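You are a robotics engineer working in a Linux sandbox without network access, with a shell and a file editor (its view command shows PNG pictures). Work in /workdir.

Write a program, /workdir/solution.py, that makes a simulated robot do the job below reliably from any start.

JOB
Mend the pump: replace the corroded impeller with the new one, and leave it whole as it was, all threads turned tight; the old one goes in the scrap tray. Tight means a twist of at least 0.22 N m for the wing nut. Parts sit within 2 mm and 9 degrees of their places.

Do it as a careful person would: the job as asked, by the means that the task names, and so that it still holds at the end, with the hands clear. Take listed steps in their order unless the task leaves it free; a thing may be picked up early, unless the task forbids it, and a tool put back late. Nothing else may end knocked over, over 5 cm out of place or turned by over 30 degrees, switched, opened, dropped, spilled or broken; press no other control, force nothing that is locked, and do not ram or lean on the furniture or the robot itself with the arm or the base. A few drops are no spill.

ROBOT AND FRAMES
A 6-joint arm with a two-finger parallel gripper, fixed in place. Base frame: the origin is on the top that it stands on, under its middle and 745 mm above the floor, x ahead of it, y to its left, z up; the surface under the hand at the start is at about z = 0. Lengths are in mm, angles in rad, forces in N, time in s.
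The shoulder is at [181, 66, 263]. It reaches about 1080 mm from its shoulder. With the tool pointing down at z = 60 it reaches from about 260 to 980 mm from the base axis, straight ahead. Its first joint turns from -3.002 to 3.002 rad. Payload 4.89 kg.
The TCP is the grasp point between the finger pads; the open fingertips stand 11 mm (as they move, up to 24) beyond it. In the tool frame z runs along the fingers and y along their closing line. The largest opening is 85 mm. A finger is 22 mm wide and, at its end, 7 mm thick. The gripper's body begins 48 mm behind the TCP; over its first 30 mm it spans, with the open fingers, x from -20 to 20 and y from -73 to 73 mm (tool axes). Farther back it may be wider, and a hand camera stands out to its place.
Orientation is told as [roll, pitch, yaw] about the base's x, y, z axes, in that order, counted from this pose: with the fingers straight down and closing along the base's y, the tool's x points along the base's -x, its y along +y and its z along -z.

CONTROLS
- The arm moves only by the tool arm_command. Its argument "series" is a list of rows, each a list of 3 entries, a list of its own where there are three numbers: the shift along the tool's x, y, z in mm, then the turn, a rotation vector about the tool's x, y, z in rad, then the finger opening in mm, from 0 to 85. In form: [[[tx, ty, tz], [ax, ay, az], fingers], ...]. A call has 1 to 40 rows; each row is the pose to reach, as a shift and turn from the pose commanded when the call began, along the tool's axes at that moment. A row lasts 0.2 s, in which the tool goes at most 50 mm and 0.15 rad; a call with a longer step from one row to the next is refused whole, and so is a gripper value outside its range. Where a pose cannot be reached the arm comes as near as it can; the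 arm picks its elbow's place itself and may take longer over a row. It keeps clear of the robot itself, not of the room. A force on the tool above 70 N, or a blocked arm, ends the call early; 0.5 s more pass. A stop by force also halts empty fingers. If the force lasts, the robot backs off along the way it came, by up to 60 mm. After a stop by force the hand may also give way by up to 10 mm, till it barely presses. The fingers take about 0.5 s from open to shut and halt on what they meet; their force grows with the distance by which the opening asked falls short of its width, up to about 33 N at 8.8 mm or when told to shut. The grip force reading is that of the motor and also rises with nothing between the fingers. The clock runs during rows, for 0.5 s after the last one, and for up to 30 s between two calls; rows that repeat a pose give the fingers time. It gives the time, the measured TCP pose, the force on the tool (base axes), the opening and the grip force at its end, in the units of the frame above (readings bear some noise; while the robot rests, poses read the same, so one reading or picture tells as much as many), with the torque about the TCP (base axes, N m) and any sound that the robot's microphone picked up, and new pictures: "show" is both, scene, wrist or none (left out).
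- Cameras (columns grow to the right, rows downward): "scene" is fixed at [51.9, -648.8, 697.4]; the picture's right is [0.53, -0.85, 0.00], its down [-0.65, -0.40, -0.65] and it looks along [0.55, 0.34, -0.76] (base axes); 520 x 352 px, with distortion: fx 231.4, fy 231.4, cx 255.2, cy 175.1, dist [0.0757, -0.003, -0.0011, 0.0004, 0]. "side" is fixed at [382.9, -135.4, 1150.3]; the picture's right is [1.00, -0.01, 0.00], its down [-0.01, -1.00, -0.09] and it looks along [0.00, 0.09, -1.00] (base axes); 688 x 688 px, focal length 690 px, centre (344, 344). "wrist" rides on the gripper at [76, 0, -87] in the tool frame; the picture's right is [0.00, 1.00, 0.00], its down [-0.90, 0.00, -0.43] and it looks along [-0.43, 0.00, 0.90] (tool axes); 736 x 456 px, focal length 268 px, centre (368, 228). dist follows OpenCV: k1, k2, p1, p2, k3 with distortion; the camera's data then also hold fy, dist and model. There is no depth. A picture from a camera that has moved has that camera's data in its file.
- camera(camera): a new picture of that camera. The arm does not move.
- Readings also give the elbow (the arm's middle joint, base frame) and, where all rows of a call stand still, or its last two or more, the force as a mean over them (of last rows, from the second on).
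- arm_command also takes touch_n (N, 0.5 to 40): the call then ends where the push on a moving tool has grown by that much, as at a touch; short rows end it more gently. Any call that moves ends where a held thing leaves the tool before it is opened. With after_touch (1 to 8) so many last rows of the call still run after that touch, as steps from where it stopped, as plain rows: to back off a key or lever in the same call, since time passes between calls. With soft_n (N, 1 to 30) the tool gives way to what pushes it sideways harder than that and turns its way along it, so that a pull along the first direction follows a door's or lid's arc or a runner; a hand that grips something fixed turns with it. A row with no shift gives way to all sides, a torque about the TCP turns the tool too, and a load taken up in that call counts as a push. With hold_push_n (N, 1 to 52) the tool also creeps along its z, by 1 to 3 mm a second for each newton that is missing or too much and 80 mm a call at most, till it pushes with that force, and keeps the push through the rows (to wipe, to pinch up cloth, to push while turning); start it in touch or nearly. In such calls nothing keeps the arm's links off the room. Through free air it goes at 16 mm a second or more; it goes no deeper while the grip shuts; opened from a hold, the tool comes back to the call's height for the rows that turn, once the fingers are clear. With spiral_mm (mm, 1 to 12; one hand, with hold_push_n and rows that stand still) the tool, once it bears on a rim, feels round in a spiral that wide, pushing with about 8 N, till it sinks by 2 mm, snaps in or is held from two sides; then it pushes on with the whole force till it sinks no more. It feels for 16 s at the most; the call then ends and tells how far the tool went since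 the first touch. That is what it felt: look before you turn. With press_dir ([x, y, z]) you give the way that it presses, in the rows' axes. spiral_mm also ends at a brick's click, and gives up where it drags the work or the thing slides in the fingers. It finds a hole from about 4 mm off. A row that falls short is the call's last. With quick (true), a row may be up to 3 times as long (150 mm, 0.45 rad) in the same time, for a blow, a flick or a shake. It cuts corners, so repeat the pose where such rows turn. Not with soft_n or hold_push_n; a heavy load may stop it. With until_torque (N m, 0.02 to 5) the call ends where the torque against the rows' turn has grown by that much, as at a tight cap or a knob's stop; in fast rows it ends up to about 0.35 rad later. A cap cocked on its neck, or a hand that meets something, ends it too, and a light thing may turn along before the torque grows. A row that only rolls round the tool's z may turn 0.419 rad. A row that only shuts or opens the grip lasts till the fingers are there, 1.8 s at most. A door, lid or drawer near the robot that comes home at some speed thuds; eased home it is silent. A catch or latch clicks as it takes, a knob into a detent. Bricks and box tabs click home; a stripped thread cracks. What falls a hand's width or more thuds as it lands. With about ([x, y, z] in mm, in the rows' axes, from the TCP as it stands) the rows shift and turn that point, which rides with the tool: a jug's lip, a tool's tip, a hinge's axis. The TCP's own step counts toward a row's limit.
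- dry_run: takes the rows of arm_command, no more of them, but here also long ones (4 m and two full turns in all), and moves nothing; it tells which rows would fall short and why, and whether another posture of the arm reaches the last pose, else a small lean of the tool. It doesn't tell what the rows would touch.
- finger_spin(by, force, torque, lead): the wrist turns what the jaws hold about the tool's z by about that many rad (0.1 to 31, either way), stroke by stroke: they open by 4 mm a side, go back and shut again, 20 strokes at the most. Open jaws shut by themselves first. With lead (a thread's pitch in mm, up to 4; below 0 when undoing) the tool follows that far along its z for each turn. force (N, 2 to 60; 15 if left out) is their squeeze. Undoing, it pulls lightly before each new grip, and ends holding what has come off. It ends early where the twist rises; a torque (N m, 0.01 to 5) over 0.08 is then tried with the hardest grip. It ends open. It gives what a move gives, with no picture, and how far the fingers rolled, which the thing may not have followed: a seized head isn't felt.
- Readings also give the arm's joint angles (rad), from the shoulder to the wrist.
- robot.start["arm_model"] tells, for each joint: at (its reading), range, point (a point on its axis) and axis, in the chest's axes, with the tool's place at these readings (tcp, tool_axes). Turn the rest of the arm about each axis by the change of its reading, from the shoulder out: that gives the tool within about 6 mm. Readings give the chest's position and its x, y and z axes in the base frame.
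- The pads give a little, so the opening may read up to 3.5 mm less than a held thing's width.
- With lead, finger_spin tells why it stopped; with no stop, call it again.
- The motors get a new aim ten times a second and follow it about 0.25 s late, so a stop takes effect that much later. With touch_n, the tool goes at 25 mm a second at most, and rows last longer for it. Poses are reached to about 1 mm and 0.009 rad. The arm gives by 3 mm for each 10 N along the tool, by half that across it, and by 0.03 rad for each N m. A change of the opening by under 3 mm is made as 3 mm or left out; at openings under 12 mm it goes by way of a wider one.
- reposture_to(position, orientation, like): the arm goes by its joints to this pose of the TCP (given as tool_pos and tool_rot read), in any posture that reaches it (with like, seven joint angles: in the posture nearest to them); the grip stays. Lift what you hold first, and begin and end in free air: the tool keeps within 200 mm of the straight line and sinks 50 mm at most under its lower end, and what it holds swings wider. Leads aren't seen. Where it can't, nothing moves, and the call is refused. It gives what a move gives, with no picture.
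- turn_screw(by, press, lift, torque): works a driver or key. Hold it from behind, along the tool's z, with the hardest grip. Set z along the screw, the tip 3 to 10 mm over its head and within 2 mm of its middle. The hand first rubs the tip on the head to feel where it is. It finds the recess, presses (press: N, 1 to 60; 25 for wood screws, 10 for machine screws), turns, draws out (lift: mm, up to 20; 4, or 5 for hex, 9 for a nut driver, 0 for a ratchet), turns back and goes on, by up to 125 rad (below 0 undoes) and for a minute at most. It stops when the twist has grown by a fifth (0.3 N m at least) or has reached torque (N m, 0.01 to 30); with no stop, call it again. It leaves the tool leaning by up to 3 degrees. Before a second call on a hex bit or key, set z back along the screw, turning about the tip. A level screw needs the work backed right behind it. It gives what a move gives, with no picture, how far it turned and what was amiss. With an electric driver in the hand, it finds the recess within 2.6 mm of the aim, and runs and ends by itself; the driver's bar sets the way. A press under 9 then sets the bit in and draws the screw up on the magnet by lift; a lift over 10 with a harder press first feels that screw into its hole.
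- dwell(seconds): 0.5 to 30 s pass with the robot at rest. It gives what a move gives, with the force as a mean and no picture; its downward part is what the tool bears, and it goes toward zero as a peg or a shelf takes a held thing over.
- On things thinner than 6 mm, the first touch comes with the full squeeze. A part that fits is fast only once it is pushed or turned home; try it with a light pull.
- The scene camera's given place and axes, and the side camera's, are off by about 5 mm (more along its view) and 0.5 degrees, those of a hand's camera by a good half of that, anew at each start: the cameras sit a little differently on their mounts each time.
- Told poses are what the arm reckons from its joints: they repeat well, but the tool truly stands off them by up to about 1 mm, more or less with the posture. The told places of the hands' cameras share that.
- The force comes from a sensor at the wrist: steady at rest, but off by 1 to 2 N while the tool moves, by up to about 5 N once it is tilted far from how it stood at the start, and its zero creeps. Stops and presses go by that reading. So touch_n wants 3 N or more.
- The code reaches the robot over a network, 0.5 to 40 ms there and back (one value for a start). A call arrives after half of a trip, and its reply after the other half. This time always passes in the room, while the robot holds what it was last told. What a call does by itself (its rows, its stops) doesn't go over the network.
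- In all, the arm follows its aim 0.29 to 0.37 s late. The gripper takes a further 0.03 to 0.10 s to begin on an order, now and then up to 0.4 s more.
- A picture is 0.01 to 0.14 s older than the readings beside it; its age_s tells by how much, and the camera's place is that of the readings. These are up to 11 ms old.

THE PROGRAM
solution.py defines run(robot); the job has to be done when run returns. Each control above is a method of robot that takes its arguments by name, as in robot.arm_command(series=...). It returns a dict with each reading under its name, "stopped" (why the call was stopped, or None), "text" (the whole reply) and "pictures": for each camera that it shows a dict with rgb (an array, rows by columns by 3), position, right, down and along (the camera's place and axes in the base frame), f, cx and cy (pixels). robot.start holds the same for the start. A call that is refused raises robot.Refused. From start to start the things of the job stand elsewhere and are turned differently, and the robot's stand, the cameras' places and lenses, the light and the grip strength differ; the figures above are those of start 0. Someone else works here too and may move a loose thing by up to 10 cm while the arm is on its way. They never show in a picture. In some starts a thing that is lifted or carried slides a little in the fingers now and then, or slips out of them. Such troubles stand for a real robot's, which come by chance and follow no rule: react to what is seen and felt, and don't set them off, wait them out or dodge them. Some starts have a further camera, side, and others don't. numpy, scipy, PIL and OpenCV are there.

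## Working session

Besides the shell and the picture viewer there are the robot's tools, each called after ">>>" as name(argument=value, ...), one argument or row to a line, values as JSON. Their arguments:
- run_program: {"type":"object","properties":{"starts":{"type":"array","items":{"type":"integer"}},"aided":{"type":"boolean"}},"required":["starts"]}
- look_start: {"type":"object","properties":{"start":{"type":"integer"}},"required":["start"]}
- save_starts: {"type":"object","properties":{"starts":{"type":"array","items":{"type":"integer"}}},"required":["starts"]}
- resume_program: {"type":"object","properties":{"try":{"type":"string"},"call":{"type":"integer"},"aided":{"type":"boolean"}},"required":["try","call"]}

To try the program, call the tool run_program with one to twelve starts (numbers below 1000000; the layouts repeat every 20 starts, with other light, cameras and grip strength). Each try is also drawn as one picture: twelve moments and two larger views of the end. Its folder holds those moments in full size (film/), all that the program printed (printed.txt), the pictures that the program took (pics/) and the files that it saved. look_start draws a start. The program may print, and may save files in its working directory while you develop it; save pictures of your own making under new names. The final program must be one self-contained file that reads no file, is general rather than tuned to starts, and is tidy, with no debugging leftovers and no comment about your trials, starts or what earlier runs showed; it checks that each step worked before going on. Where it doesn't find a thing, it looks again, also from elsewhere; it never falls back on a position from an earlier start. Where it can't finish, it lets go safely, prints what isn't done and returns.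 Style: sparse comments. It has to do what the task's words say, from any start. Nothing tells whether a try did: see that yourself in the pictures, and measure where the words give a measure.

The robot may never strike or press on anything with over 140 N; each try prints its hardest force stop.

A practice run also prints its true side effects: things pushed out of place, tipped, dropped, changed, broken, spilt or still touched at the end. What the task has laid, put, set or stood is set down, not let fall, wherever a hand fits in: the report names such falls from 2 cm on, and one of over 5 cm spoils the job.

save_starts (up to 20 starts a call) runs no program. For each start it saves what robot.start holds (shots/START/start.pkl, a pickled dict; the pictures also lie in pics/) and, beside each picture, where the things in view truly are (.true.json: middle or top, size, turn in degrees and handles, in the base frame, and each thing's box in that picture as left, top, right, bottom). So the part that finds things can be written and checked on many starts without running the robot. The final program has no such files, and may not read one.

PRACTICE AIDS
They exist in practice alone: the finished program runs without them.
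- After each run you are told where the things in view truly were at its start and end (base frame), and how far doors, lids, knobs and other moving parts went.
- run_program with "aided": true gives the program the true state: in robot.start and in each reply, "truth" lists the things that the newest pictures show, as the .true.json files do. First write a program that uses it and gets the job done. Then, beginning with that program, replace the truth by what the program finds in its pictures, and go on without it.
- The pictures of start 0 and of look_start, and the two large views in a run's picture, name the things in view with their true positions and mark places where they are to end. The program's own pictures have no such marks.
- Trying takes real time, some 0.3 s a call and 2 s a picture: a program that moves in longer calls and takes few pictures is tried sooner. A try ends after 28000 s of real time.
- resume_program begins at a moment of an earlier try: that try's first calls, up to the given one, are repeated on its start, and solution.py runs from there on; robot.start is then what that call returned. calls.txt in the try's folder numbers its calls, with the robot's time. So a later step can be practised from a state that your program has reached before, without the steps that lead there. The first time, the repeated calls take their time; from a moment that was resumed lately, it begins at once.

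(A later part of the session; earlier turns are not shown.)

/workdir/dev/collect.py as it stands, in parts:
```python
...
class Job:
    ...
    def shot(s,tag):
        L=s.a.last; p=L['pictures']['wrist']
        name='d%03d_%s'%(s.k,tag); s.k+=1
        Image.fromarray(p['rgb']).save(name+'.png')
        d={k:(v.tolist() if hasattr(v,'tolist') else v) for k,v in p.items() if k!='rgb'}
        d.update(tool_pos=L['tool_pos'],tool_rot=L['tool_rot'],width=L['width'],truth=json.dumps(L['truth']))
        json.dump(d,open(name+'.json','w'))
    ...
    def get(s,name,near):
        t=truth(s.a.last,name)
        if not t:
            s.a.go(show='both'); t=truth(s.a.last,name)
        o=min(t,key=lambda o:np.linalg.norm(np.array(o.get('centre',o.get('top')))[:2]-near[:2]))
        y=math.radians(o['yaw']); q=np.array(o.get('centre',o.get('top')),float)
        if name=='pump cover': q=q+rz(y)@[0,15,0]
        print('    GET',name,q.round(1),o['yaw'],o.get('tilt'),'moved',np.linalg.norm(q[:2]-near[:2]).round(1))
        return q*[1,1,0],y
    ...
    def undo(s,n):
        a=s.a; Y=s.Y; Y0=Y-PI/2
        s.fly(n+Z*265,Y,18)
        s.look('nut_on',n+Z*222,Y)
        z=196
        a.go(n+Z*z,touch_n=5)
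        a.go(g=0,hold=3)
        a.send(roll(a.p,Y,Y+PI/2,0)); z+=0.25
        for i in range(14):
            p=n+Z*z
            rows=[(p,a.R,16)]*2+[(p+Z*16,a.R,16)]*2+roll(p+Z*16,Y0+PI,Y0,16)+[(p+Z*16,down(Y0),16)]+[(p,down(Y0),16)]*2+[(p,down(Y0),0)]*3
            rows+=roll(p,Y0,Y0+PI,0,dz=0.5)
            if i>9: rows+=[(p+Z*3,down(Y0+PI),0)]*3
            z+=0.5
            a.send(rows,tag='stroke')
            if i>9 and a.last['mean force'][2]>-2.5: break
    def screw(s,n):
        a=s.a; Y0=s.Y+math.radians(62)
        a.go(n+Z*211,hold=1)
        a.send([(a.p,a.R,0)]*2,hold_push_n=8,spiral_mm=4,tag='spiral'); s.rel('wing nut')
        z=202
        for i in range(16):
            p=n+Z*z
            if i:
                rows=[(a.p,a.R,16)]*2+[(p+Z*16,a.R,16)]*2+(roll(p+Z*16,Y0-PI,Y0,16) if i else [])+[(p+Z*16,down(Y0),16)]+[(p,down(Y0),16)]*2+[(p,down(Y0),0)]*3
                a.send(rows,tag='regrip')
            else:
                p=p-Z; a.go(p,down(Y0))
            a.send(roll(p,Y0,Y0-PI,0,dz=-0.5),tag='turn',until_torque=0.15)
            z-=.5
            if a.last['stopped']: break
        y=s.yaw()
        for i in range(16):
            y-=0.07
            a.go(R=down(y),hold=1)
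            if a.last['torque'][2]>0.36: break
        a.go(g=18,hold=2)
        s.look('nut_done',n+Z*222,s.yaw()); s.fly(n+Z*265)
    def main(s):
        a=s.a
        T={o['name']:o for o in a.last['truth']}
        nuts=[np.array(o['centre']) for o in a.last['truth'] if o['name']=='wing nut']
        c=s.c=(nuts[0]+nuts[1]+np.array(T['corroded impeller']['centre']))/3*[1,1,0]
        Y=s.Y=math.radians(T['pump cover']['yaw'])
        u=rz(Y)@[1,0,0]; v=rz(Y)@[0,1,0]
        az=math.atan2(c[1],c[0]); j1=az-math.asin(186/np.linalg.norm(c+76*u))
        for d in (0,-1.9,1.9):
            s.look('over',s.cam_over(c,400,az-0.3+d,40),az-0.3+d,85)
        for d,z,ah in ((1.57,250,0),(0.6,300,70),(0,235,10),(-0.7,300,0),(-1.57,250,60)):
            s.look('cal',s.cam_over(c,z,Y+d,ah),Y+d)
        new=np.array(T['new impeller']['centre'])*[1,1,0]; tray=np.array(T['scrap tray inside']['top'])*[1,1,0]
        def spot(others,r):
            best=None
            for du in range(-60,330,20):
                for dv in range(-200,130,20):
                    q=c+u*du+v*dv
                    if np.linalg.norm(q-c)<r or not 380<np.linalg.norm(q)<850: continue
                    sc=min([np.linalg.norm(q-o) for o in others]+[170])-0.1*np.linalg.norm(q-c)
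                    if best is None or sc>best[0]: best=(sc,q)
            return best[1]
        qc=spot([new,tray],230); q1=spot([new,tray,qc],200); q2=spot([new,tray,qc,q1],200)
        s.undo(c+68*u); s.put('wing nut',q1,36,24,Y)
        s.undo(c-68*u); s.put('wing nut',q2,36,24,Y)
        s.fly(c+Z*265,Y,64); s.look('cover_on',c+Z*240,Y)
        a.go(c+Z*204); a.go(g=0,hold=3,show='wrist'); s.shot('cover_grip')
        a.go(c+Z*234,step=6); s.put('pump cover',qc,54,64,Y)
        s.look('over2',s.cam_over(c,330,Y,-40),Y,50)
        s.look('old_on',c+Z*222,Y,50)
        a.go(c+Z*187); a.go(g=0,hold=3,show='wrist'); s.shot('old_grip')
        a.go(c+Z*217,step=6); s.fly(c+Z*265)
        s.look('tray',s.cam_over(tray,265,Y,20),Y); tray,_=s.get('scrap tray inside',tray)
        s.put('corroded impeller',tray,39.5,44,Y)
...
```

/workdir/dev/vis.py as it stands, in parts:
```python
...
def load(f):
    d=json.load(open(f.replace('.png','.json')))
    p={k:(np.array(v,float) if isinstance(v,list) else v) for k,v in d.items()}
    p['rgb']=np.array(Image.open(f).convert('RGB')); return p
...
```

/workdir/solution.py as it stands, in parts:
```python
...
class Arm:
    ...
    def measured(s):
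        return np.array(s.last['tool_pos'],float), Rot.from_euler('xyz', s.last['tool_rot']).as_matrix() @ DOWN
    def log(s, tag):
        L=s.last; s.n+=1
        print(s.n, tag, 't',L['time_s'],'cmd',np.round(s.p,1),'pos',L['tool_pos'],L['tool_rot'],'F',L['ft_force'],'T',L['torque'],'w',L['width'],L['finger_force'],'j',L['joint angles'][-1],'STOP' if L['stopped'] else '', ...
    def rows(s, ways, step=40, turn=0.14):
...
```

```bash
mkdir -p /workdir/dev && cd /workdir && cat > dev/arm.py <<'EOF'
import math

import cv2
import numpy as np
from scipy import ndimage, optimize
from scipy.spatial.transform import Rotation

PI = math.pi
UP = np.array([0.0, 0.0, 1.0])
DOWN = np.diag([-1.0, 1.0, -1.0])


class Trouble(Exception):
    pass


def rz(angle):
    return Rotation.from_rotvec([0, 0, angle]).as_matrix()


def heading(angle):
    return np.array([math.cos(angle), math.sin(angle), 0.0])


def bearing(v):
    return math.atan2(v[1], v[0])


def wrap(angle, period=2 * PI):
    return (angle + period / 2) % period - period / 2


def at(point, z):
    return np.array([point[0], point[1], z], float)


def apart(a, b):
    return math.hypot(a[0] - b[0], a[1] - b[1])


def attitude(yaw, lean):
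    return Rotation.from_rotvec(lean).as_matrix() @ rz(yaw) @ DOWN


class Pose:
    """A TCP position, an unwrapped yaw, a finger opening and a lean off the vertical."""

    def __init__(self, pos, yaw, grip, lean=(0, 0, 0)):
        self.pos, self.yaw, self.grip = np.array(pos, float), float(yaw), float(grip)
        self.lean = np.array(lean, float)
        self.axes = attitude(self.yaw, self.lean)

    def but(self, **changes):
        fields = dict(pos=self.pos, yaw=self.yaw, grip=self.grip, lean=self.lean)
        return Pose(**{**fields, **changes})

    def raised(self, dz):
        return self.but(pos=self.pos + dz * UP)

    def toward(self, other, t):
        return Pose(self.pos + t * (other.pos - self.pos), self.yaw + t * (other.yaw - self.yaw),
                    other.grip, self.lean + t * (other.lean - self.lean))


class Arm:
    """Moves in absolute poses and keeps track of the pose that was last commanded."""

    ROLL = 2.93

    def __init__(self, robot):
        self.robot, self.last = robot, robot.start
        model = robot.start["arm_model"]
        self.pivot = np.array(model["point"][0]) + robot.start["chest position"]
        reach = np.array(model["tcp"]) - model["point"][0]
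        self.offset = float(reach @ heading(model["at"][0] + PI / 2))
        self.cmd = self.measured(85)
        self.halted = False

    def measured(self, grip):
        joints = self.last["joint angles"]
        turn = Rotation.from_euler("xyz", self.last["tool_rot"]).as_matrix()
        yaw = math.atan2(turn[1, 0] - turn[0, 1], turn[0, 0] + turn[1, 1])
        yaw = joints[0] - joints[-1] + wrap(yaw - joints[0] + joints[-1])
        lean = Rotation.from_matrix(turn @ rz(-yaw)).as_rotvec()
        return Pose(self.last["tool_pos"], yaw, grip, lean)

    @property
    def now(self):
        return self.measured(self.cmd.grip)

    @property
    def width(self):
        return self.last["width"]

    @property
    def force(self):
        return np.array(self.last.get("mean force", self.last["ft_force"]))

    def neutral(self, pos):
        """The yaw at which the last joint stands in the middle of its range."""
        r = max(apart(pos, self.pivot), 1.01 * abs(self.offset))
        return bearing(pos - self.pivot) - math.asin(self.offset / r)

    def yaws(self, pos, yaw, period):
        """All equivalents of a yaw that the wrist allows at pos."""
        middle = self.neutral(pos)
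        first = middle + wrap(yaw - middle, period)
        return [y for y in first + period * np.arange(-12, 13) if abs(y - middle) < self.ROLL]

    def series(self, poses):
        here = self.cmd
        return [[(here.axes.T @ (p.pos - here.pos)).tolist(),
                 Rotation.from_matrix(here.axes.T @ p.axes).as_rotvec().tolist(), p.grip] for p in poses]

    def rows(self, poses, step):
        rows, a = [], self.cmd
        for b in poses:
            shift, tilt = np.linalg.norm(b.pos - a.pos), np.linalg.norm(b.lean - a.lean)
            only_roll = rows and shift < 1 and not a.lean.any() and not b.lean.any()
            turn = abs(b.yaw - a.yaw) + tilt
            n = max(1, math.ceil(shift / step), math.ceil(turn / (0.4 if only_roll else 0.14)))
            rows += [a.toward(b, (i + 1) / n) for i in range(n)]
            a = b
        return rows

    def reaches(self, *poses):
        ways, a = [], self.cmd
        for b in poses:
            n = max(1, math.ceil(abs(b.yaw - a.yaw) / 1.5))
            ways += [a.toward(b, (i + 1) / n) for i in range(n)]
            a = b
        try:
            return "would fall short" not in self.robot.dry_run(series=self.series(ways))
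        except self.robot.Refused:
            return False

    def move(self, *poses, step=40, show=None, **options):
        """Runs through the poses; False if a touch, a force or the arm's reach ended it early."""
        rows = self.rows(poses, step)
        while rows:
            part, rows = rows[:40], rows[40:]
            extra = {"show": show} if show and not rows else {}
            self.last = self.robot.arm_command(series=self.series(part), **extra, **options)
            self.short = any(key.startswith("out of reach") for key in self.last)
            self.halted = bool(self.last["stopped"]) or self.short
            self.cmd = part[-1]
            if self.halted or "hold_push_n" in options:
                self.cmd = self.now
            if self.halted:
                return False
        return True

    def trim(self):
        """In free air: takes the measured pose for the commanded one where the two have parted."""
        now = self.now
        if np.linalg.norm(now.pos - self.cmd.pos) > 0.8 or np.abs(now.axes - self.cmd.axes).max() > 0.01:
            self.cmd = now

    def settle(self, pose, **options):
        self.move(pose, **options)
        for _ in range(2):
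            now = self.now
            if self.halted or apart(now.pos, pose.pos) < 0.35 and abs(now.yaw - pose.yaw) < 0.005:
                break
            self.cmd = now
            self.move(pose, **options)
        return not self.halted

    def grip(self, opening, show=None):
        pose = self.cmd.but(grip=opening)
        self.move(pose, pose, pose, show=show)
        return self.width
EOF
cat > dev/collect2.py <<'EOF'

import json
from PIL import Image
CARRY=265
def truth(rep,name):
    return [o for o in rep['truth'] if o['name']==name]
def tpose(o):
    y=math.radians(o['yaw']); q=np.array(o.get('centre',o.get('top')),float)
    if o['name']=='pump cover' and o['tilt']<20: q=q+rz(y)@[0,15,0]
    return q,y
SPEC={'wing nut':(36,24,4,PI),'pump cover':(54,64,40,2*PI),'new impeller':(35.5,50,24,0.5),'corroded impeller':(35.5,50,24,0.5)}
class Job:
    def __init__(s,robot):
        s.a=Arm(robot); s.k=0
    def say(s,*t):
        L=s.a.last; print('%6.1f'%L['time_s'],*t,'| pos',L['tool_pos'],'w',L['width'],'F',L['ft_force'],'T',L['torque'],L['stopped'] or '',{k:v for k,v in L.items() if k not in ('time_s','tool_pos','tool_rot','ft_force','torque','width','finger_force','joint angles','elbow','chest position','chest axes','pictures','text','stopped','truth','mean force',"joints allow a turn about the tool's z of")} or '')
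    def shot(s,tag):
        if 'wrist' not in (s.a.last.get('pictures') or {}):
            s.say('NOPIC',tag); s.a.move(s.a.cmd,show='wrist')
        L=s.a.last; p=L['pictures']['wrist']
        name='d%03d_%s'%(s.k,tag); s.k+=1
        Image.fromarray(p['rgb']).save(name+'.png')
        d={k:(v.tolist() if hasattr(v,'tolist') else v) for k,v in p.items() if k!='rgb'}
        d.update(tool_pos=L['tool_pos'],tool_rot=L['tool_rot'],width=L['width'],truth=json.dumps(L['truth']))
        json.dump(d,open(name+'.json','w'))
    def go(s,pos,yaw=None,g=None,tag=None,**kw):
        a=s.a; a.trim()
        p=Pose(pos,a.cmd.yaw if yaw is None else yaw,a.cmd.grip if g is None else g)
        if tag: kw['show']='wrist'
        if not a.move(p,**kw): s.say('HALT',tag)
        if tag: s.shot(tag)
    def over(s,q,z,yaw,ahead=0): return at(q,z)+heading(yaw)*(76-ahead)
    def near_yaw(s,q,yaw,period): return min(s.a.yaws(q,yaw,period),key=lambda y:abs(y-s.a.neutral(q)))
    def get(s,name,near):
        t=truth(s.a.last,name)
        if not t:
            s.a.move(s.a.cmd,show='both'); t=truth(s.a.last,name)
        o=min(t,key=lambda o:apart(tpose(o)[0],near)); q,y=tpose(o)
        if apart(q,near)>2.5 or o.get('tilt',0)>2: s.say('MOVED',name,np.round(near),'->',o)
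        return q,y,o.get('tilt',0)
    def rel(s,name,tag):
        now=s.a.now
        for o in sorted(truth(s.a.last,name),key=lambda o:np.linalg.norm(np.array(o['centre'])-now.pos))[:1]:
            q,y=tpose(o); d=rz(-now.yaw)@(q-now.pos)
            s.say('  held',tag,name,d.round(1),'dyaw',round(math.degrees(wrap(y-now.yaw)),1),'tilt',o['tilt'])
            return d,wrap(y-now.yaw)
        s.say('  held',tag,name,'not seen'); return np.zeros(3),0
    def lost(s,name): return s.a.width<SPEC[name][2]-2
    def carry(s,name,q,z,yaw):
        s.go(at(s.a.cmd.pos,CARRY),tag='held'); s.rel(name,'up')
        if s.lost(name): return None
        s.go(at(q,CARRY),yaw); 
        if s.lost(name): return None
        s.go(at(q,z),tag='held'); r=s.rel(name,'down')
        return None if s.lost(name) else r
    def pick(s,name,q):
        z,g,w,per=SPEC[name]
        for k in range(4):
            s.go(at(s.a.cmd.pos,CARRY),g=g)
            y=s.a.neutral(q)
            s.go(s.over(q,CARRY,y,30),y,tag='far_'+name[:3]); q,ty,tilt=s.get(name,q)
            if tilt>20 or q[2]>40: raise Trouble('tipped')
            if per>1: y=s.near_yaw(q,ty,PI)
            else: y=s.near_yaw(q,ty,PI/2)
            if apart(q,s.c)<230:
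                y=max(s.a.yaws(q,ty,PI if per>1 else PI/2),key=lambda y:math.cos(y-bearing(s.c-q))-0.1*abs(y-s.a.neutral(q)))
            s.go(at(q,CARRY),y)
            s.go(at(q,z+70),tag='mid_'+name[:3]); q2,_,_=s.get(name,q)
            if apart(q,q2)>3: q=q2; continue
            s.go(at(q,z+25),tag='near_'+name[:3]); q2,_,_=s.get(name,q)
            if apart(q,q2)>3: q=q2; continue
            s.go(at(q,z),touch_n=6); s.a.grip(0,show='wrist'); s.shot('grip_'+name[:3]); s.rel(name,'grip')
            if not s.lost(name): return
        raise Trouble('no pick')
    def recover(s,name):
        s.say('DROPPED',name); s.a.move(s.a.cmd,show='both'); s.shot('dropped'); s.say(truth(s.a.last,name))
        s.pick(name,s.a.cmd.pos)
    def put(s,name,q,z):
        while True:
            y=s.near_yaw(q,s.a.cmd.yaw,0.1)
            if s.carry(name,q,z+18,y): break
            s.recover(name)
        s.a.move(s.a.cmd.but(pos=at(q,z-6)),touch_n=3,step=2); s.say('touch')
        s.a.grip(SPEC[name][1])
        s.go(at(q,z+40),tag='put'); s.get(name,q)
        s.go(at(q,CARRY))
    def regrip(s,n,z,y0,y1):
        p=Pose(at(n,z),y0,16)
        return [s.a.cmd.but(grip=16)]*2+[p.raised(16)]*2+[p.raised(16).but(yaw=y1)]*2+[p.but(yaw=y1)]*2+[p.but(yaw=y1,grip=0)]*3
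    def undo(s,n):
        a=s.a; Y=s.near_yaw(n,s.Y,PI); lo=a.neutral(n)-PI/2
        s.go(at(n,CARRY),Y,18); s.go(at(n,222),tag='nut_on')
        z=196
        s.go(at(n,z),touch_n=5); a.grip(0)
        z+=(lo+PI-Y)/2/PI
        a.move(a.cmd,Pose(at(n,z),lo+PI,0))
        for i in range(14):
            rows=s.regrip(n,z,lo+PI,lo)+[Pose(at(n,z+.5),lo+PI,0)]
            z+=.5
            if i>9: rows+=[Pose(at(n,z+2.5),lo+PI,0)]*3
            if not a.move(*rows): s.say('HALT stroke')
            if i>9 and a.force[2]>-2.5: break
        s.say('off',i)
    def screw(s,n):
        a=s.a; Y0=min(a.yaws(n,s.Y+math.radians(62),PI),key=lambda y:abs(y-a.neutral(n)-PI/2))
        while True:
            r=s.carry('wing nut',n,220,Y0)
            if r: break
            s.recover('wing nut')
        d=rz(Y0)@r[0]; dz=r[0][2]+25
        a.settle(Pose(at(n-d,211-dz),Y0,0))
        a.move(a.cmd,a.cmd,hold_push_n=8,spiral_mm=4,show='wrist'); s.say('spiral'); s.shot('spiral'); s.rel('wing nut','sp')
        a.grip(16); s.go(at(n,222),tag='nut_set'); s.say('released',truth(a.last,'wing nut'))
        z=201.5; s.go(at(n,z+.5)); a.grip(0); a.move(Pose(at(n,z-.7),Y0,0)); s.say('pressed')
        for i in range(16):
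            if i: a.move(*s.regrip(n,z,Y0-PI,Y0))
            z-=.5
            if not a.move(a.cmd,Pose(at(n,z-.7*(i==0)),Y0-PI,0),until_torque=0.15): break
            if i==0:
                a.move(*[Pose(at(n,z+2.5),Y0-PI,0)]*3); s.say('pull',a.force)
        s.say('seat',i,round(math.degrees(Y0-a.cmd.yaw)))
        for i in range(16):
            p=a.cmd.but(yaw=a.cmd.yaw-0.07); a.move(p,p)
            if a.last['torque'][2]>0.36: break
        s.say('tight',i)
        a.grip(18); s.go(at(n,222),tag='nut_done'); s.go(at(n,CARRY))
    def main(s):
        a=s.a
        T={o['name']:o for o in a.last['truth']}
        nuts=[np.array(o['centre']) for o in a.last['truth'] if o['name']=='wing nut']
        c=s.c=at((nuts[0]+nuts[1]+np.array(T['corroded impeller']['centre']))/3,0)
        Y=s.Y=math.radians(T['pump cover']['yaw'])
        u=rz(Y)@[1,0,0]; v=rz(Y)@[0,1,0]
        j=a.neutral(c)
        for d in (0,-1.9,1.9):
            s.go(s.over(c,400,j+d,40),j+d,85,tag='over')
        for d,z,ah in ((1.57,250,0),(0.6,300,70),(0,235,10),(-0.7,300,0),(-1.57,250,60)):
            s.go(s.over(c,z,Y+d,ah),Y+d,tag='cal')
        new=at(T['new impeller']['centre'],0); tray=at(T['scrap tray inside']['top'],0)
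        def spot(others,r):
            L=[]
            for du in range(-60,400,20):
                for dv in range(-200,130,20):
                    q=c+u*du+v*dv
                    if apart(q,c)<r or not 400<np.linalg.norm(q)<850: continue
                    L.append((min([apart(q,o) for o in others]+[170])-0.1*apart(q,c)+min(0,bearing(q)+1.25)*300,q))
            for _,q in sorted(L,key=lambda t:-t[0]):
                if a.reaches(Pose(at(q,CARRY),a.neutral(q),60),Pose(at(q,30),a.neutral(q),60)): return q
        qc=spot([new,tray],230); q1=spot([new,tray,qc],200); q2=spot([new,tray,qc,q1],200)
        s.say('spots',qc,q1,q2)
        s.undo(c+68*u); s.put('wing nut',q1,36)
        s.undo(c-68*u); s.put('wing nut',q2,36)
        s.go(at(c,CARRY),Y,64); s.go(at(c,240),tag='cover_on')
        s.go(at(c,204)); a.grip(0,show='wrist'); s.shot('grip_cover_on'); s.rel('pump cover','grip')
        s.go(at(c,234),step=6); s.put('pump cover',qc,54)
        s.go(s.over(c,CARRY,Y,20),Y,50,tag='open'); s.go(at(c,222),tag='old_on')
        s.go(at(c,187)); a.grip(0,show='wrist'); s.shot('grip_old'); s.rel('corroded impeller','grip')
        s.go(at(c,217),step=6); s.go(at(c,CARRY))
        s.go(s.over(tray,CARRY,Y,20),tag='tray'); tray,_,_=s.get('scrap tray inside',tray)
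        s.put('corroded impeller',tray,39.5)
        s.go(s.over(c,CARRY,Y,20),Y,50); s.go(s.over(c,235,Y,20),tag='bare')
        s.pick('new impeller',new)
        while True:
            d,dy=s.rel('new impeller','x')
            r=s.carry('new impeller',c,218,s.near_yaw(c,Y-dy,PI/2))
            if r: break
            s.recover('new impeller')
        y=a.cmd.yaw+wrap(Y-r[1]-a.cmd.yaw,PI/2); d=rz(y)@r[0]
        a.settle(Pose(at(c-d,216),y,0))
        a.move(a.cmd.but(pos=at(c-d,180)),touch_n=4,step=2,show='wrist'); s.shot('inserted'); s.rel('new impeller','in')
        a.grip(50); s.go(at(c,222),tag='new_on'); s.say(truth(a.last,'new impeller'))
        s.pick('pump cover',qc)
        while True:
            d,dy=s.rel('pump cover','x')
            r=s.carry('pump cover',c,236,s.near_yaw(c,Y-dy,2*PI))
            if r: break
            s.recover('pump cover')
        y=a.cmd.yaw+wrap(Y-r[1]-a.cmd.yaw); d=rz(y)@r[0]
        a.settle(Pose(at(c-d,232),y,0))
        a.move(a.cmd.but(pos=at(c-d,196)),touch_n=6,step=2,show='wrist'); s.shot('covered'); s.rel('pump cover','in')
        a.grip(64); s.go(at(c,240),tag='cover_back'); s.say(truth(a.last,'pump cover'))
        for q,n in ((q2,c-68*u),(q1,c+68*u)):
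            s.pick('wing nut',q); s.screw(n)
        s.go(s.over(c,330,Y,0),Y,85,tag='end')
def run(robot):
    try: Job(robot).main()
    except Trouble as e: print('TROUBLE',e)
EOF
cat dev/arm.py dev/collect2.py > solution.py; python3 -c "import ast;ast.parse(open('solution.py').read())"
```

```text
(no output)
```

>>> run_program(
  starts=[1,16],
  aided=true,
)

```text
start 1: the program ran to its end; ended at 602 s after 231 calls; force stops 0; side effects: none; picture: runs/015_start1/film.png
truly, at the start (base frame, mm): new impeller middle [460.0, -323.0, 13.0], turned 34.0 degrees; pump cover middle [316.0, -179.0, 176.0], turned -45.0 degrees; wing nut middle [279.0, -120.0, 171.0], turned -45.0 degrees; wing nut middle [375.0, -216.0, 171.0], turned -45.0 degrees; corroded impeller middle [327.0, -168.0, 165.0], turned -45.0 degrees; scrap tray inside top [629.0, -325.0, 4.0], turned -45.0 degrees; scrap tray middle [629.0, -325.0, 14.0], turned -45.0 degrees
truly, at the end (base frame, mm): new impeller middle [327.0, -168.0, 165.0], turned 135.0 degrees; pump cover middle [316.0, -179.0, 176.0], turned -45.0 degrees; wing nut middle [279.0, -120.0, 171.0], turned -45.0 degrees; wing nut middle [375.0, -216.0, 171.0], turned -2.0 degrees; corroded impeller middle [629.0, -325.0, 17.0], turned -39.0 degrees; scrap tray inside top [629.0, -325.0, 4.0], turned -45.0 degrees; scrap tray middle [629.0, -325.0, 14.0], turned -45.0 degrees
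stopped in row 5: the torque grew by the amount asked; the commanded pose is now the measured one {'stopped in row 5': 'the torque grew by the amount asked; the commanded pose is now the measured one'}
 460.1 tight 5 | pos [278.7, -120.6, 195.3] w 4.3 F [-1.9, 0.6, 2.8] T [-0.01, -0.09, 0.4]  
 474.6   held grip wing nut [ -0.4   1.  -24.3] dyaw 0.3 tilt 0 | pos [426.2, -493.8, 36.3] w 4.0 F [-0.4, -0.4, 0.9] T [0.03, -0.07, 0.0]  
 476.6   held up wing nut [ -0.7   0.6 -24.8] dyaw 0.3 tilt 0 | pos [425.7, -493.9, 264.8] w 4.0 F [-0.6, 0.1, 0.6] T [-0.02, -0.08, -0.02]  
 480.7   held down wing nut [ -0.2  -0.1 -24.4] dyaw -0.0 tilt 0 | pos [375.2, -216.8, 219.4] w 4.0 F [-0.7, -0.6, 0.9] T [0.07, -0.09, 0.0]  
 488.6 spiral | pos [374.9, -216.0, 201.6] w 4.0 F [-0.4, 0.2, 0.9] T [0.01, -0.13, 0.0] stopped in row 2: it sank and bears again, or is held from two sides; the commanded pose is now the measured one {'the tool went since the first touch': [-0.1, 0.0, -0.1], 'stopped in row 2': 'it sank and bears again, or is held from two sides; the commanded pose is now the measured one'}
 488.6   held sp wing nut [  0.1  -0.  -24.6] dyaw -0.1 tilt 0 | pos [374.9, -216.0, 201.6] w 4.0 F [-0.4, 0.2, 0.9] T [0.01, -0.13, 0.0] stopped in row 2: it sank and bears again, or is held from two sides; the commanded pose is now the measured one {'the tool went since the first touch': [-0.1, 0.0, -0.1], 'stopped in row 2': 'it sank and bears again, or is held from two sides; the commanded pose is now the measured one'}
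 491.0 released [{'name': 'wing nut', 'centre': [279.0, -120.0, 171.0], 'size': [34.0, 15.0, 22.0], 'yaw': -45.0, 'tilt': 0, 'foot_top_z': [160.0, 182.0]}, {'name': 'wing nut', 'centre': [375.0, -216.0, 177.0], 'size': [34.0, 15.0, 22.0], 'yaw': 17.0, 'tilt': 0, 'foot_top_z': [166.0, 188.0]}] | pos [374.7, -215.8, 221.8] w 16.0 F [-1.0, -0.3, 0.2] T [0.01, -0.15, -0.01]  
 494.3 pressed | pos [374.5, -216.2, 202.0] w 4.0 F [-1.3, 0.4, 4.1] T [-0.06, -0.13, 0.0]  
 497.9 pull [-2.91 -2.29 -3.28] | pos [374.2, -216.3, 201.6] w 4.0 F [-3.0, -2.5, -3.7] T [-0.01, -0.06, 0.03]  
 581.8 seat 11 149 | pos [373.8, -217.0, 195.7] w 4.0 F [-1.0, -0.7, 1.2] T [0.14, 0.01, -0.12] stopped in row 9: the torque grew by the amount asked; the commanded pose is now the measured one {'stopped in row 9': 'the torque grew by the amount asked; the commanded pose is now the measured one'}
 594.7 tight 12 | pos [373.5, -216.3, 195.6] w 4.3 F [-2.1, 2.1, 1.9] T [0.14, 0.07, 0.39]

start 16: the program crashed; ended at 14 s after 160 calls; force stops 0; side effects: none; picture: runs/015_start16/film.png
truly, at the start (base frame, mm): new impeller middle [166.0, -649.0, 13.0], turned -151.0 degrees; pump cover middle [147.0, -450.0, 176.0], turned -90.0 degrees; wing nut middle [162.0, -382.0, 171.0], turned -90.0 degrees; wing nut middle [162.0, -518.0, 171.0], turned -90.0 degrees; corroded impeller middle [162.0, -450.0, 165.0], turned -90.0 degrees; scrap tray inside top [265.0, -775.0, 4.0], turned -90.0 degrees
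truly, at the end (base frame, mm): new impeller middle [166.0, -649.0, 13.0], turned -151.0 degrees; pump cover middle [147.0, -450.0, 176.0], turned -90.0 degrees; wing nut middle [162.0, -382.0, 171.0], turned -90.0 degrees; wing nut middle [162.0, -518.0, 171.0], turned -90.0 degrees; corroded impeller middle [162.0, -450.0, 165.0], turned -90.0 degrees; scrap tray inside top [265.0, -775.0, 4.0], turned -90.0 degrees
 mm and 0.122 rad)"}
   2.0 HALT over | pos [-348.5, -692.7, 429.2] w 85.1 F [-0.1, -0.2, 0.1] T [0.03, -0.02, -0.01]  {'out of reach, approached as far as the arm can': "row 1 (row 1: the arm would meet the robot's body; short by 21.0 mm and 0.14 rad)"}
   3.1 HALT over | pos [-348.4, -692.7, 429.3] w 85.1 F [0.1, 0.0, 0.2] T [0.0, 0.01, 0.0]  {'out of reach, approached as far as the arm can': "row 1 (row 1: the arm would meet the robot's body; short by 38.0 mm and 0.017 rad)"}
   4.2 HALT cal | pos [-348.5, -692.7, 429.2] w 85.1 F [0.1, 0.0, 0.1] T [0.01, 0.01, 0.0]  {'out of reach, approached as far as the arm can': "row 1 (row 1: the arm would meet the robot's body; short by 39.0 mm and 0.0 rad)"}
   5.3 HALT cal | pos [-348.5, -692.7, 429.2] w 85.1 F [0.0, -0.1, 0.1] T [0.01, 0.0, 0.0]  {'out of reach, approached as far as the arm can': "row 1 (row 1: the arm would meet the robot's body; short by 39.0 mm and 0.07 rad)"}
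   6.5 HALT cal | pos [-348.5, -692.7, 429.2] w 85.1 F [-0.2, 0.1, 0.2] T [-0.01, -0.03, 0.0]  {'out of reach, approached as far as the arm can': "row 1 (row 1: the arm would meet the robot's body; short by 38.0 mm and 0.105 rad)"}
   7.6 HALT cal | pos [-348.5, -692.7, 429.3] w 85.1 F [-0.1, 0.0, -0.1] T [0.0, -0.01, 0.0]  {'out of reach, approached as far as the arm can': "row 1 (row 1: the arm would meet the robot's body; short by 30.0 mm and 0.14 rad)"}
   8.7 HALT cal | pos [-348.5, -692.7, 429.2] w 85.1 F [0.3, 0.1, 0.3] T [-0.01, 0.05, 0.0]  {'out of reach, approached as far as the arm can': "row 1 (row 1: the arm would meet the robot's body; short by 25.0 mm and 0.14 rad)"}
Traceback (most recent call last):
  File "solution.py", line 358, in run
    try: Job(robot).main()
         ~~~~~~~~~~~~~~~^^
  File "solution.py", line 321, in main
    qc=spot([new,tray],230); q1=spot([new,tray,qc],200); q2=spot([new,tray,qc,q1],200)
                                ~~~~^^^^^^^^^^^^^^^^^^^
  File "solution.py", line 318, in spot
    L.append((min([apart(q,o) for o in others]+[170])-0.1*apart(q,c)+min(0,bearing(q)+1.25)*300,q))
                   ~~~~~^^^^^
  File "solution.py", line 38, in apart
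    return math.hypot(a[0] - b[0], a[1] - b[1])
                             ~^^^
TypeError: 'NoneType' object is not subscriptable
```

```bash
cd /workdir; cut -c1-200 runs/015_start1/printed.txt; python3 -c "
import pickle
st=pickle.load(open('shots/16/start.pkl','rb'))
print(st['text'])
"
```

```text
  22.3 spots [ 270.43145751 -394.27416998    0.        ] [ 425.99494937 -493.26911935    0.        ] [ 524.98989873 -196.28427125    0.        ] | pos [315.3, -179.3, 249.9] w 85.1 F [-0.3, -0.1, 0.5]
 113.9 off 11 | pos [374.6, -216.2, 204.3] w 4.0 F [-0.7, -1.0, 0.1] T [0.13, -0.05, -0.01]  
 114.8   held up wing nut [  0.3  -0.2 -24.5] dyaw -0.0 tilt 0 | pos [374.6, -216.0, 264.5] w 4.0 F [-0.2, -0.1, 0.3] T [0.02, -0.02, 0.0]  
 120.0   held down wing nut [  1.3   0.3 -24.7] dyaw 0.2 tilt 0 | pos [425.2, -492.9, 54.7] w 4.0 F [0.0, -0.4, 0.5] T [0.05, -0.01, 0.01]  
 123.1 touch | pos [425.2, -492.8, 35.7] w 4.0 F [-0.5, -0.4, 1.2] T [0.05, -0.07, -0.01] stopped in row 12: the force on the tool changed by as much as was asked; the commanded pose now lies on the r
 220.1 off 11 | pos [278.2, -120.2, 203.9] w 4.0 F [-6.0, -1.0, -0.9] T [-0.06, 0.09, -0.02]  
 221.1   held up wing nut [  0.8  -0.7 -24.2] dyaw 0.2 tilt 0 | pos [280.0, -118.8, 265.2] w 4.0 F [-0.9, 0.0, 0.0] T [-0.01, -0.12, -0.03]  
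 225.6   held down wing nut [  1.4   0.2 -24.2] dyaw -0.0 tilt 0 | pos [525.8, -196.3, 54.2] w 4.0 F [-0.5, -0.1, 0.8] T [0.01, -0.08, -0.01]  
 228.7 touch | pos [525.5, -196.3, 35.4] w 4.0 F [-0.8, 0.2, 1.8] T [-0.06, -0.14, 0.0] stopped in row 12: the force on the tool changed by as much as was asked; the commanded pose now lies on the row
 238.7   held grip pump cover [  0.2   0.5 -28.3] dyaw -0.1 tilt 0 | pos [327.1, -168.6, 204.3] w 40.0 F [-1.3, 2.7, 6.0] T [-0.16, 0.07, -0.02]  
 242.2   held up pump cover [ -0.6   0.3 -28.3] dyaw -0.1 tilt 1 | pos [327.8, -168.0, 266.3] w 40.0 F [-0.5, -0.4, -4.7] T [0.07, -0.09, -0.01]  
 246.0   held down pump cover [  0.4   0.9 -28.3] dyaw -0.7 tilt 0 | pos [270.8, -393.2, 71.3] w 40.0 F [-0.6, 0.1, -4.0] T [-0.02, -0.1, -0.01]  
 248.8 touch | pos [271.0, -393.7, 54.3] w 40.0 F [-0.6, 0.1, -2.2] T [-0.03, -0.07, 0.01] stopped in row 11: the force on the tool changed by as much as was asked; the commanded pose now lies on the 
 258.6   held grip corroded impeller [ -0.2   0.2 -22.1] dyaw 0.3 tilt 0 | pos [327.0, -168.3, 187.1] w 23.9 F [-0.2, 0.0, 0.9] T [-0.03, -0.05, 0.0]  
 265.1   held up corroded impeller [ -0.4   0.6 -22.2] dyaw 0.3 tilt 0 | pos [667.9, -364.7, 265.2] w 23.9 F [-0.6, 0.0, -1.1] T [-0.01, -0.07, 0.0]  
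 268.3   held down corroded impeller [ -0.5   0.5 -22.1] dyaw 0.5 tilt 0 | pos [629.1, -325.7, 57.1] w 23.9 F [-0.5, -0.7, -0.9] T [0.08, -0.06, 0.0]  
 271.2 touch | pos [629.0, -325.5, 39.3] w 23.9 F [-0.3, 0.1, -0.3] T [-0.04, -0.07, 0.0] stopped in row 11: the force on the tool changed by as much as was asked; the commanded pose now lies on the r
 290.6   held grip new impeller [ -0.7   0.4 -22.5] dyaw 179.9 tilt 0 | pos [460.2, -323.1, 35.5] w 23.9 F [-0.9, -0.6, 1.0] T [0.11, -0.13, -0.01]  
 290.6   held x new impeller [ -0.7   0.4 -22.5] dyaw 179.9 tilt 0 | pos [460.2, -323.1, 35.5] w 23.9 F [-0.9, -0.6, 1.0] T [0.11, -0.13, -0.01]  
 292.9   held up new impeller [  0.    0.4 -23.2] dyaw 179.9 tilt 0 | pos [459.8, -322.7, 265.2] w 23.9 F [-0.9, -0.6, -0.9] T [0.06, -0.13, -0.02]  
 297.3   held down new impeller [  0.2  -0.1 -22.8] dyaw -179.9 tilt 0 | pos [326.9, -167.8, 217.8] w 23.9 F [-0.2, -0.7, -0.9] T [0.09, -0.03, -0.01]  
 303.8   held in new impeller [  0.9   0.2 -22.1] dyaw -179.9 tilt 0 | pos [326.2, -167.5, 187.1] w 23.9 F [-0.6, -0.7, 1.5] T [0.04, -0.08, 0.0] stopped in row 17: the force on the tool changed by as
 306.3 [{'name': 'new impeller', 'centre': [327.0, -168.0, 165.0], 'size': [62.0, 62.0, 25.0], 'yaw': 135.0, 'tilt': 0, 'foot_top_z': [152.0, 177.0]}] | pos [327.6, -167.3, 222.2] w 50.0 F [-0.4, -0.6
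 318.3   held grip pump cover [ -1.3   0.5 -28.3] dyaw -0.0 tilt 0 | pos [270.5, -394.8, 54.3] w 40.0 F [-0.3, -0.6, 1.7] T [0.05, 0.12, 0.03]  
 318.3   held x pump cover [ -1.3   0.5 -28.3] dyaw -0.0 tilt 0 | pos [270.5, -394.8, 54.3] w 40.0 F [-0.3, -0.6, 1.7] T [0.05, 0.12, 0.03]  
 320.4   held up pump cover [ -1.1  -0.3 -27.6] dyaw -0.0 tilt 0 | pos [272.3, -393.4, 264.6] w 40.0 F [-0.2, -0.6, -4.2] T [0.05, -0.07, -0.01]  
 323.1   held down pump cover [ -1.5   0.2 -27.7] dyaw 0.1 tilt 0 | pos [326.5, -168.6, 235.7] w 40.0 F [-0.3, -0.4, -3.6] T [0.05, -0.06, 0.0]  
 329.5   held in pump cover [ -1.7   0.  -27.9] dyaw 0.1 tilt 0 | pos [327.8, -169.6, 203.9] w 40.0 F [-0.4, -0.8, -2.2] T [0.0, -0.09, 0.02] stopped in row 16: the force on the tool changed by as muc
 331.9 [{'name': 'pump cover', 'centre': [316.0, -179.0, 176.0], 'size': [160.0, 122.0, 52.0], 'yaw': -45.0, 'tilt': 0, 'foot_top_z': [150.0, 202.0]}] | pos [326.4, -167.4, 240.3] w 64.8 F [-0.1, -0.8
 342.9   held grip wing nut [  0.4   0.1 -24.6] dyaw -0.0 tilt 0 | pos [526.6, -196.8, 35.6] w 4.0 F [-0.9, -0.1, 1.6] T [0.02, -0.09, 0.0]  
 344.9   held up wing nut [  0.8  -0.3 -24.7] dyaw -0.0 tilt 0 | pos [526.6, -196.3, 264.7] w 4.0 F [-0.8, -0.7, 0.5] T [0.09, -0.13, -0.01]  
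 348.4   held down wing nut [  0.5  -0.8 -24.4] dyaw -0.0 tilt 0 | pos [279.3, -120.4, 220.4] w 4.0 F [-0.5, -0.3, 1.0] T [0.03, -0.06, 0.02]  
 353.6 spiral | pos [278.1, -119.8, 201.5] w 4.0 F [0.6, -0.8, 1.9] T [0.04, -0.02, 0.01] stopped in row 2: it sank and bears again, or is held from two sides; the commanded pose is now the measured o
 353.6   held sp wing nut [  0.8  -0.5 -24.5] dyaw 0.1 tilt 0 | pos [278.1, -119.8, 201.5] w 4.0 F [0.6, -0.8, 1.9] T [0.04, -0.02, 0.01] stopped in row 2: it sank and bears again, or is held from two
 356.1 released [{'name': 'wing nut', 'centre': [279.0, -120.0, 177.0], 'size': [34.0, 15.0, 22.0], 'yaw': 17.0, 'tilt': 0, 'foot_top_z': [166.0, 188.0]}, {'name': 'wing nut', 'centre': [426.0, -494.0
 359.3 pressed | pos [279.1, -119.9, 202.2] w 4.0 F [-1.0, 0.4, 4.1] T [0.09, -0.04, 0.0]  
 362.9 pull [-2.67 -2.48 -4.07] | pos [277.7, -120.2, 201.6] w 4.0 F [-2.6, -2.2, -4.0] T [-0.01, 0.06, 0.03]  
 454.2 seat 12 40 | pos [279.0, -120.3, 195.3] w 4.0 F [-0.1, -1.6, 0.5] T [0.05, 0.01, -0.19] stopped in row 5: the torque grew by the amount asked; the commanded pose is now the measured one {'stopp
 460.1 tight 5 | pos [278.7, -120.6, 195.3] w 4.3 F [-1.9, 0.6, 2.8] T [-0.01, -0.09, 0.4]  
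 474.6   held grip wing nut [ -0.4   1.  -24.3] dyaw 0.3 tilt 0 | pos [426.2, -493.8, 36.3] w 4.0 F [-0.4, -0.4, 0.9] T [0.03, -0.07, 0.0]  
 476.6   held up wing nut [ -0.7   0.6 -24.8] dyaw 0.3 tilt 0 | pos [425.7, -493.9, 264.8] w 4.0 F [-0.6, 0.1, 0.6] T [-0.02, -0.08, -0.02]  
 480.7   held down wing nut [ -0.2  -0.1 -24.4] dyaw -0.0 tilt 0 | pos [375.2, -216.8, 219.4] w 4.0 F [-0.7, -0.6, 0.9] T [0.07, -0.09, 0.0]  
 488.6 spiral | pos [374.9, -216.0, 201.6] w 4.0 F [-0.4, 0.2, 0.9] T [0.01, -0.13, 0.0] stopped in row 2: it sank and bears again, or is held from two sides; the commanded pose is now the measured on
 488.6   held sp wing nut [  0.1  -0.  -24.6] dyaw -0.1 tilt 0 | pos [374.9, -216.0, 201.6] w 4.0 F [-0.4, 0.2, 0.9] T [0.01, -0.13, 0.0] stopped in row 2: it sank and bears again, or is held from two
 491.0 released [{'name': 'wing nut', 'centre': [279.0, -120.0, 171.0], 'size': [34.0, 15.0, 22.0], 'yaw': -45.0, 'tilt': 0, 'foot_top_z': [160.0, 182.0]}, {'name': 'wing nut', 'centre': [375.0, -216.
 494.3 pressed | pos [374.5, -216.2, 202.0] w 4.0 F [-1.3, 0.4, 4.1] T [-0.06, -0.13, 0.0]  
 497.9 pull [-2.91 -2.29 -3.28] | pos [374.2, -216.3, 201.6] w 4.0 F [-3.0, -2.5, -3.7] T [-0.01, -0.06, 0.03]  
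 581.8 seat 11 149 | pos [373.8, -217.0, 195.7] w 4.0 F [-1.0, -0.7, 1.2] T [0.14, 0.01, -0.12] stopped in row 9: the torque grew by the amount asked; the commanded pose is now the measured one {'stop
 594.7 tight 12 | pos [373.5, -216.3, 195.6] w 4.3 F [-2.1, 2.1, 1.9] T [0.14, 0.07, 0.39]  
time_s: 0.0
tool_pos: [-348.5, -692.7, 429.2]
tool_rot: [0.0, 0.0, -0.002]
ft_force: [0.0, 0.0, 0.0]
torque: [0.0, 0.0, 0.0]
width: 85.1
finger_force: 0.1
joint angles: [-2.271, 0.869, 0.0, 0.351, 1.222, 1.571, -2.269]
elbow: [-144.1, -253.0, 536.9]
chest position: [-0.0, 0.2, 263.0]
chest axes: [[1.0, 0.0, 0.0], [0.0, 1.0, 0.0], [0.0, 0.0, 1.0]]
```

View /workdir/runs/015_start16/film.png

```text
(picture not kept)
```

```bash
cd /workdir && python3 - <<'EOF'
s=open('dev/arm.py').read()
s=s.replace('''    def trim(self):''','''    def route(self, goal):
        """A clear way to the goal: straight if it can be, else swinging round the first joint."""
        here = self.cmd
        if self.reaches(goal):
            return [goal]
        r0, r1 = apart(here.pos, self.pivot), apart(goal.pos, self.pivot)
        a0, a1 = bearing(here.pos - self.pivot), bearing(goal.pos - self.pivot)
        for r in (r0, r1, max(r0, r1) + 80):
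            way = [here.toward(goal, t).but(pos=at(self.pivot + r * heading(a0 + t * (a1 - a0)),
                                                   max(here.pos[2], goal.pos[2])))
                   for t in np.linspace(0, 1, 6)] + [goal]
            if self.reaches(*way):
                return way
        return None

    def travel(self, goal, show=None):
        self.trim()
        way = self.route(goal)
        return way is not None and self.move(*way, show=show)

    def trim(self):''')
open('dev/arm.py','w').write(s)
s=open('dev/collect2.py').read()
s=s.replace('''        if not a.move(p,**kw): s.say('HALT',tag)''','''        if not (a.travel(p,**kw) if apart(p.pos,a.cmd.pos)>120 else a.move(p,**kw)): s.say('HALT',tag)''')
s=s.replace("""L['stopped'] or '',{k:v for k,v in L.items() if k not in""","""(L['stopped'] or '')[:40],{k:v for k,v in L.items() if not k.startswith('stopped') and k not in""")
open('dev/collect2.py','w').write(s)
EOF
cat dev/arm.py dev/collect2.py > solution.py
```

```text
(no output)
```

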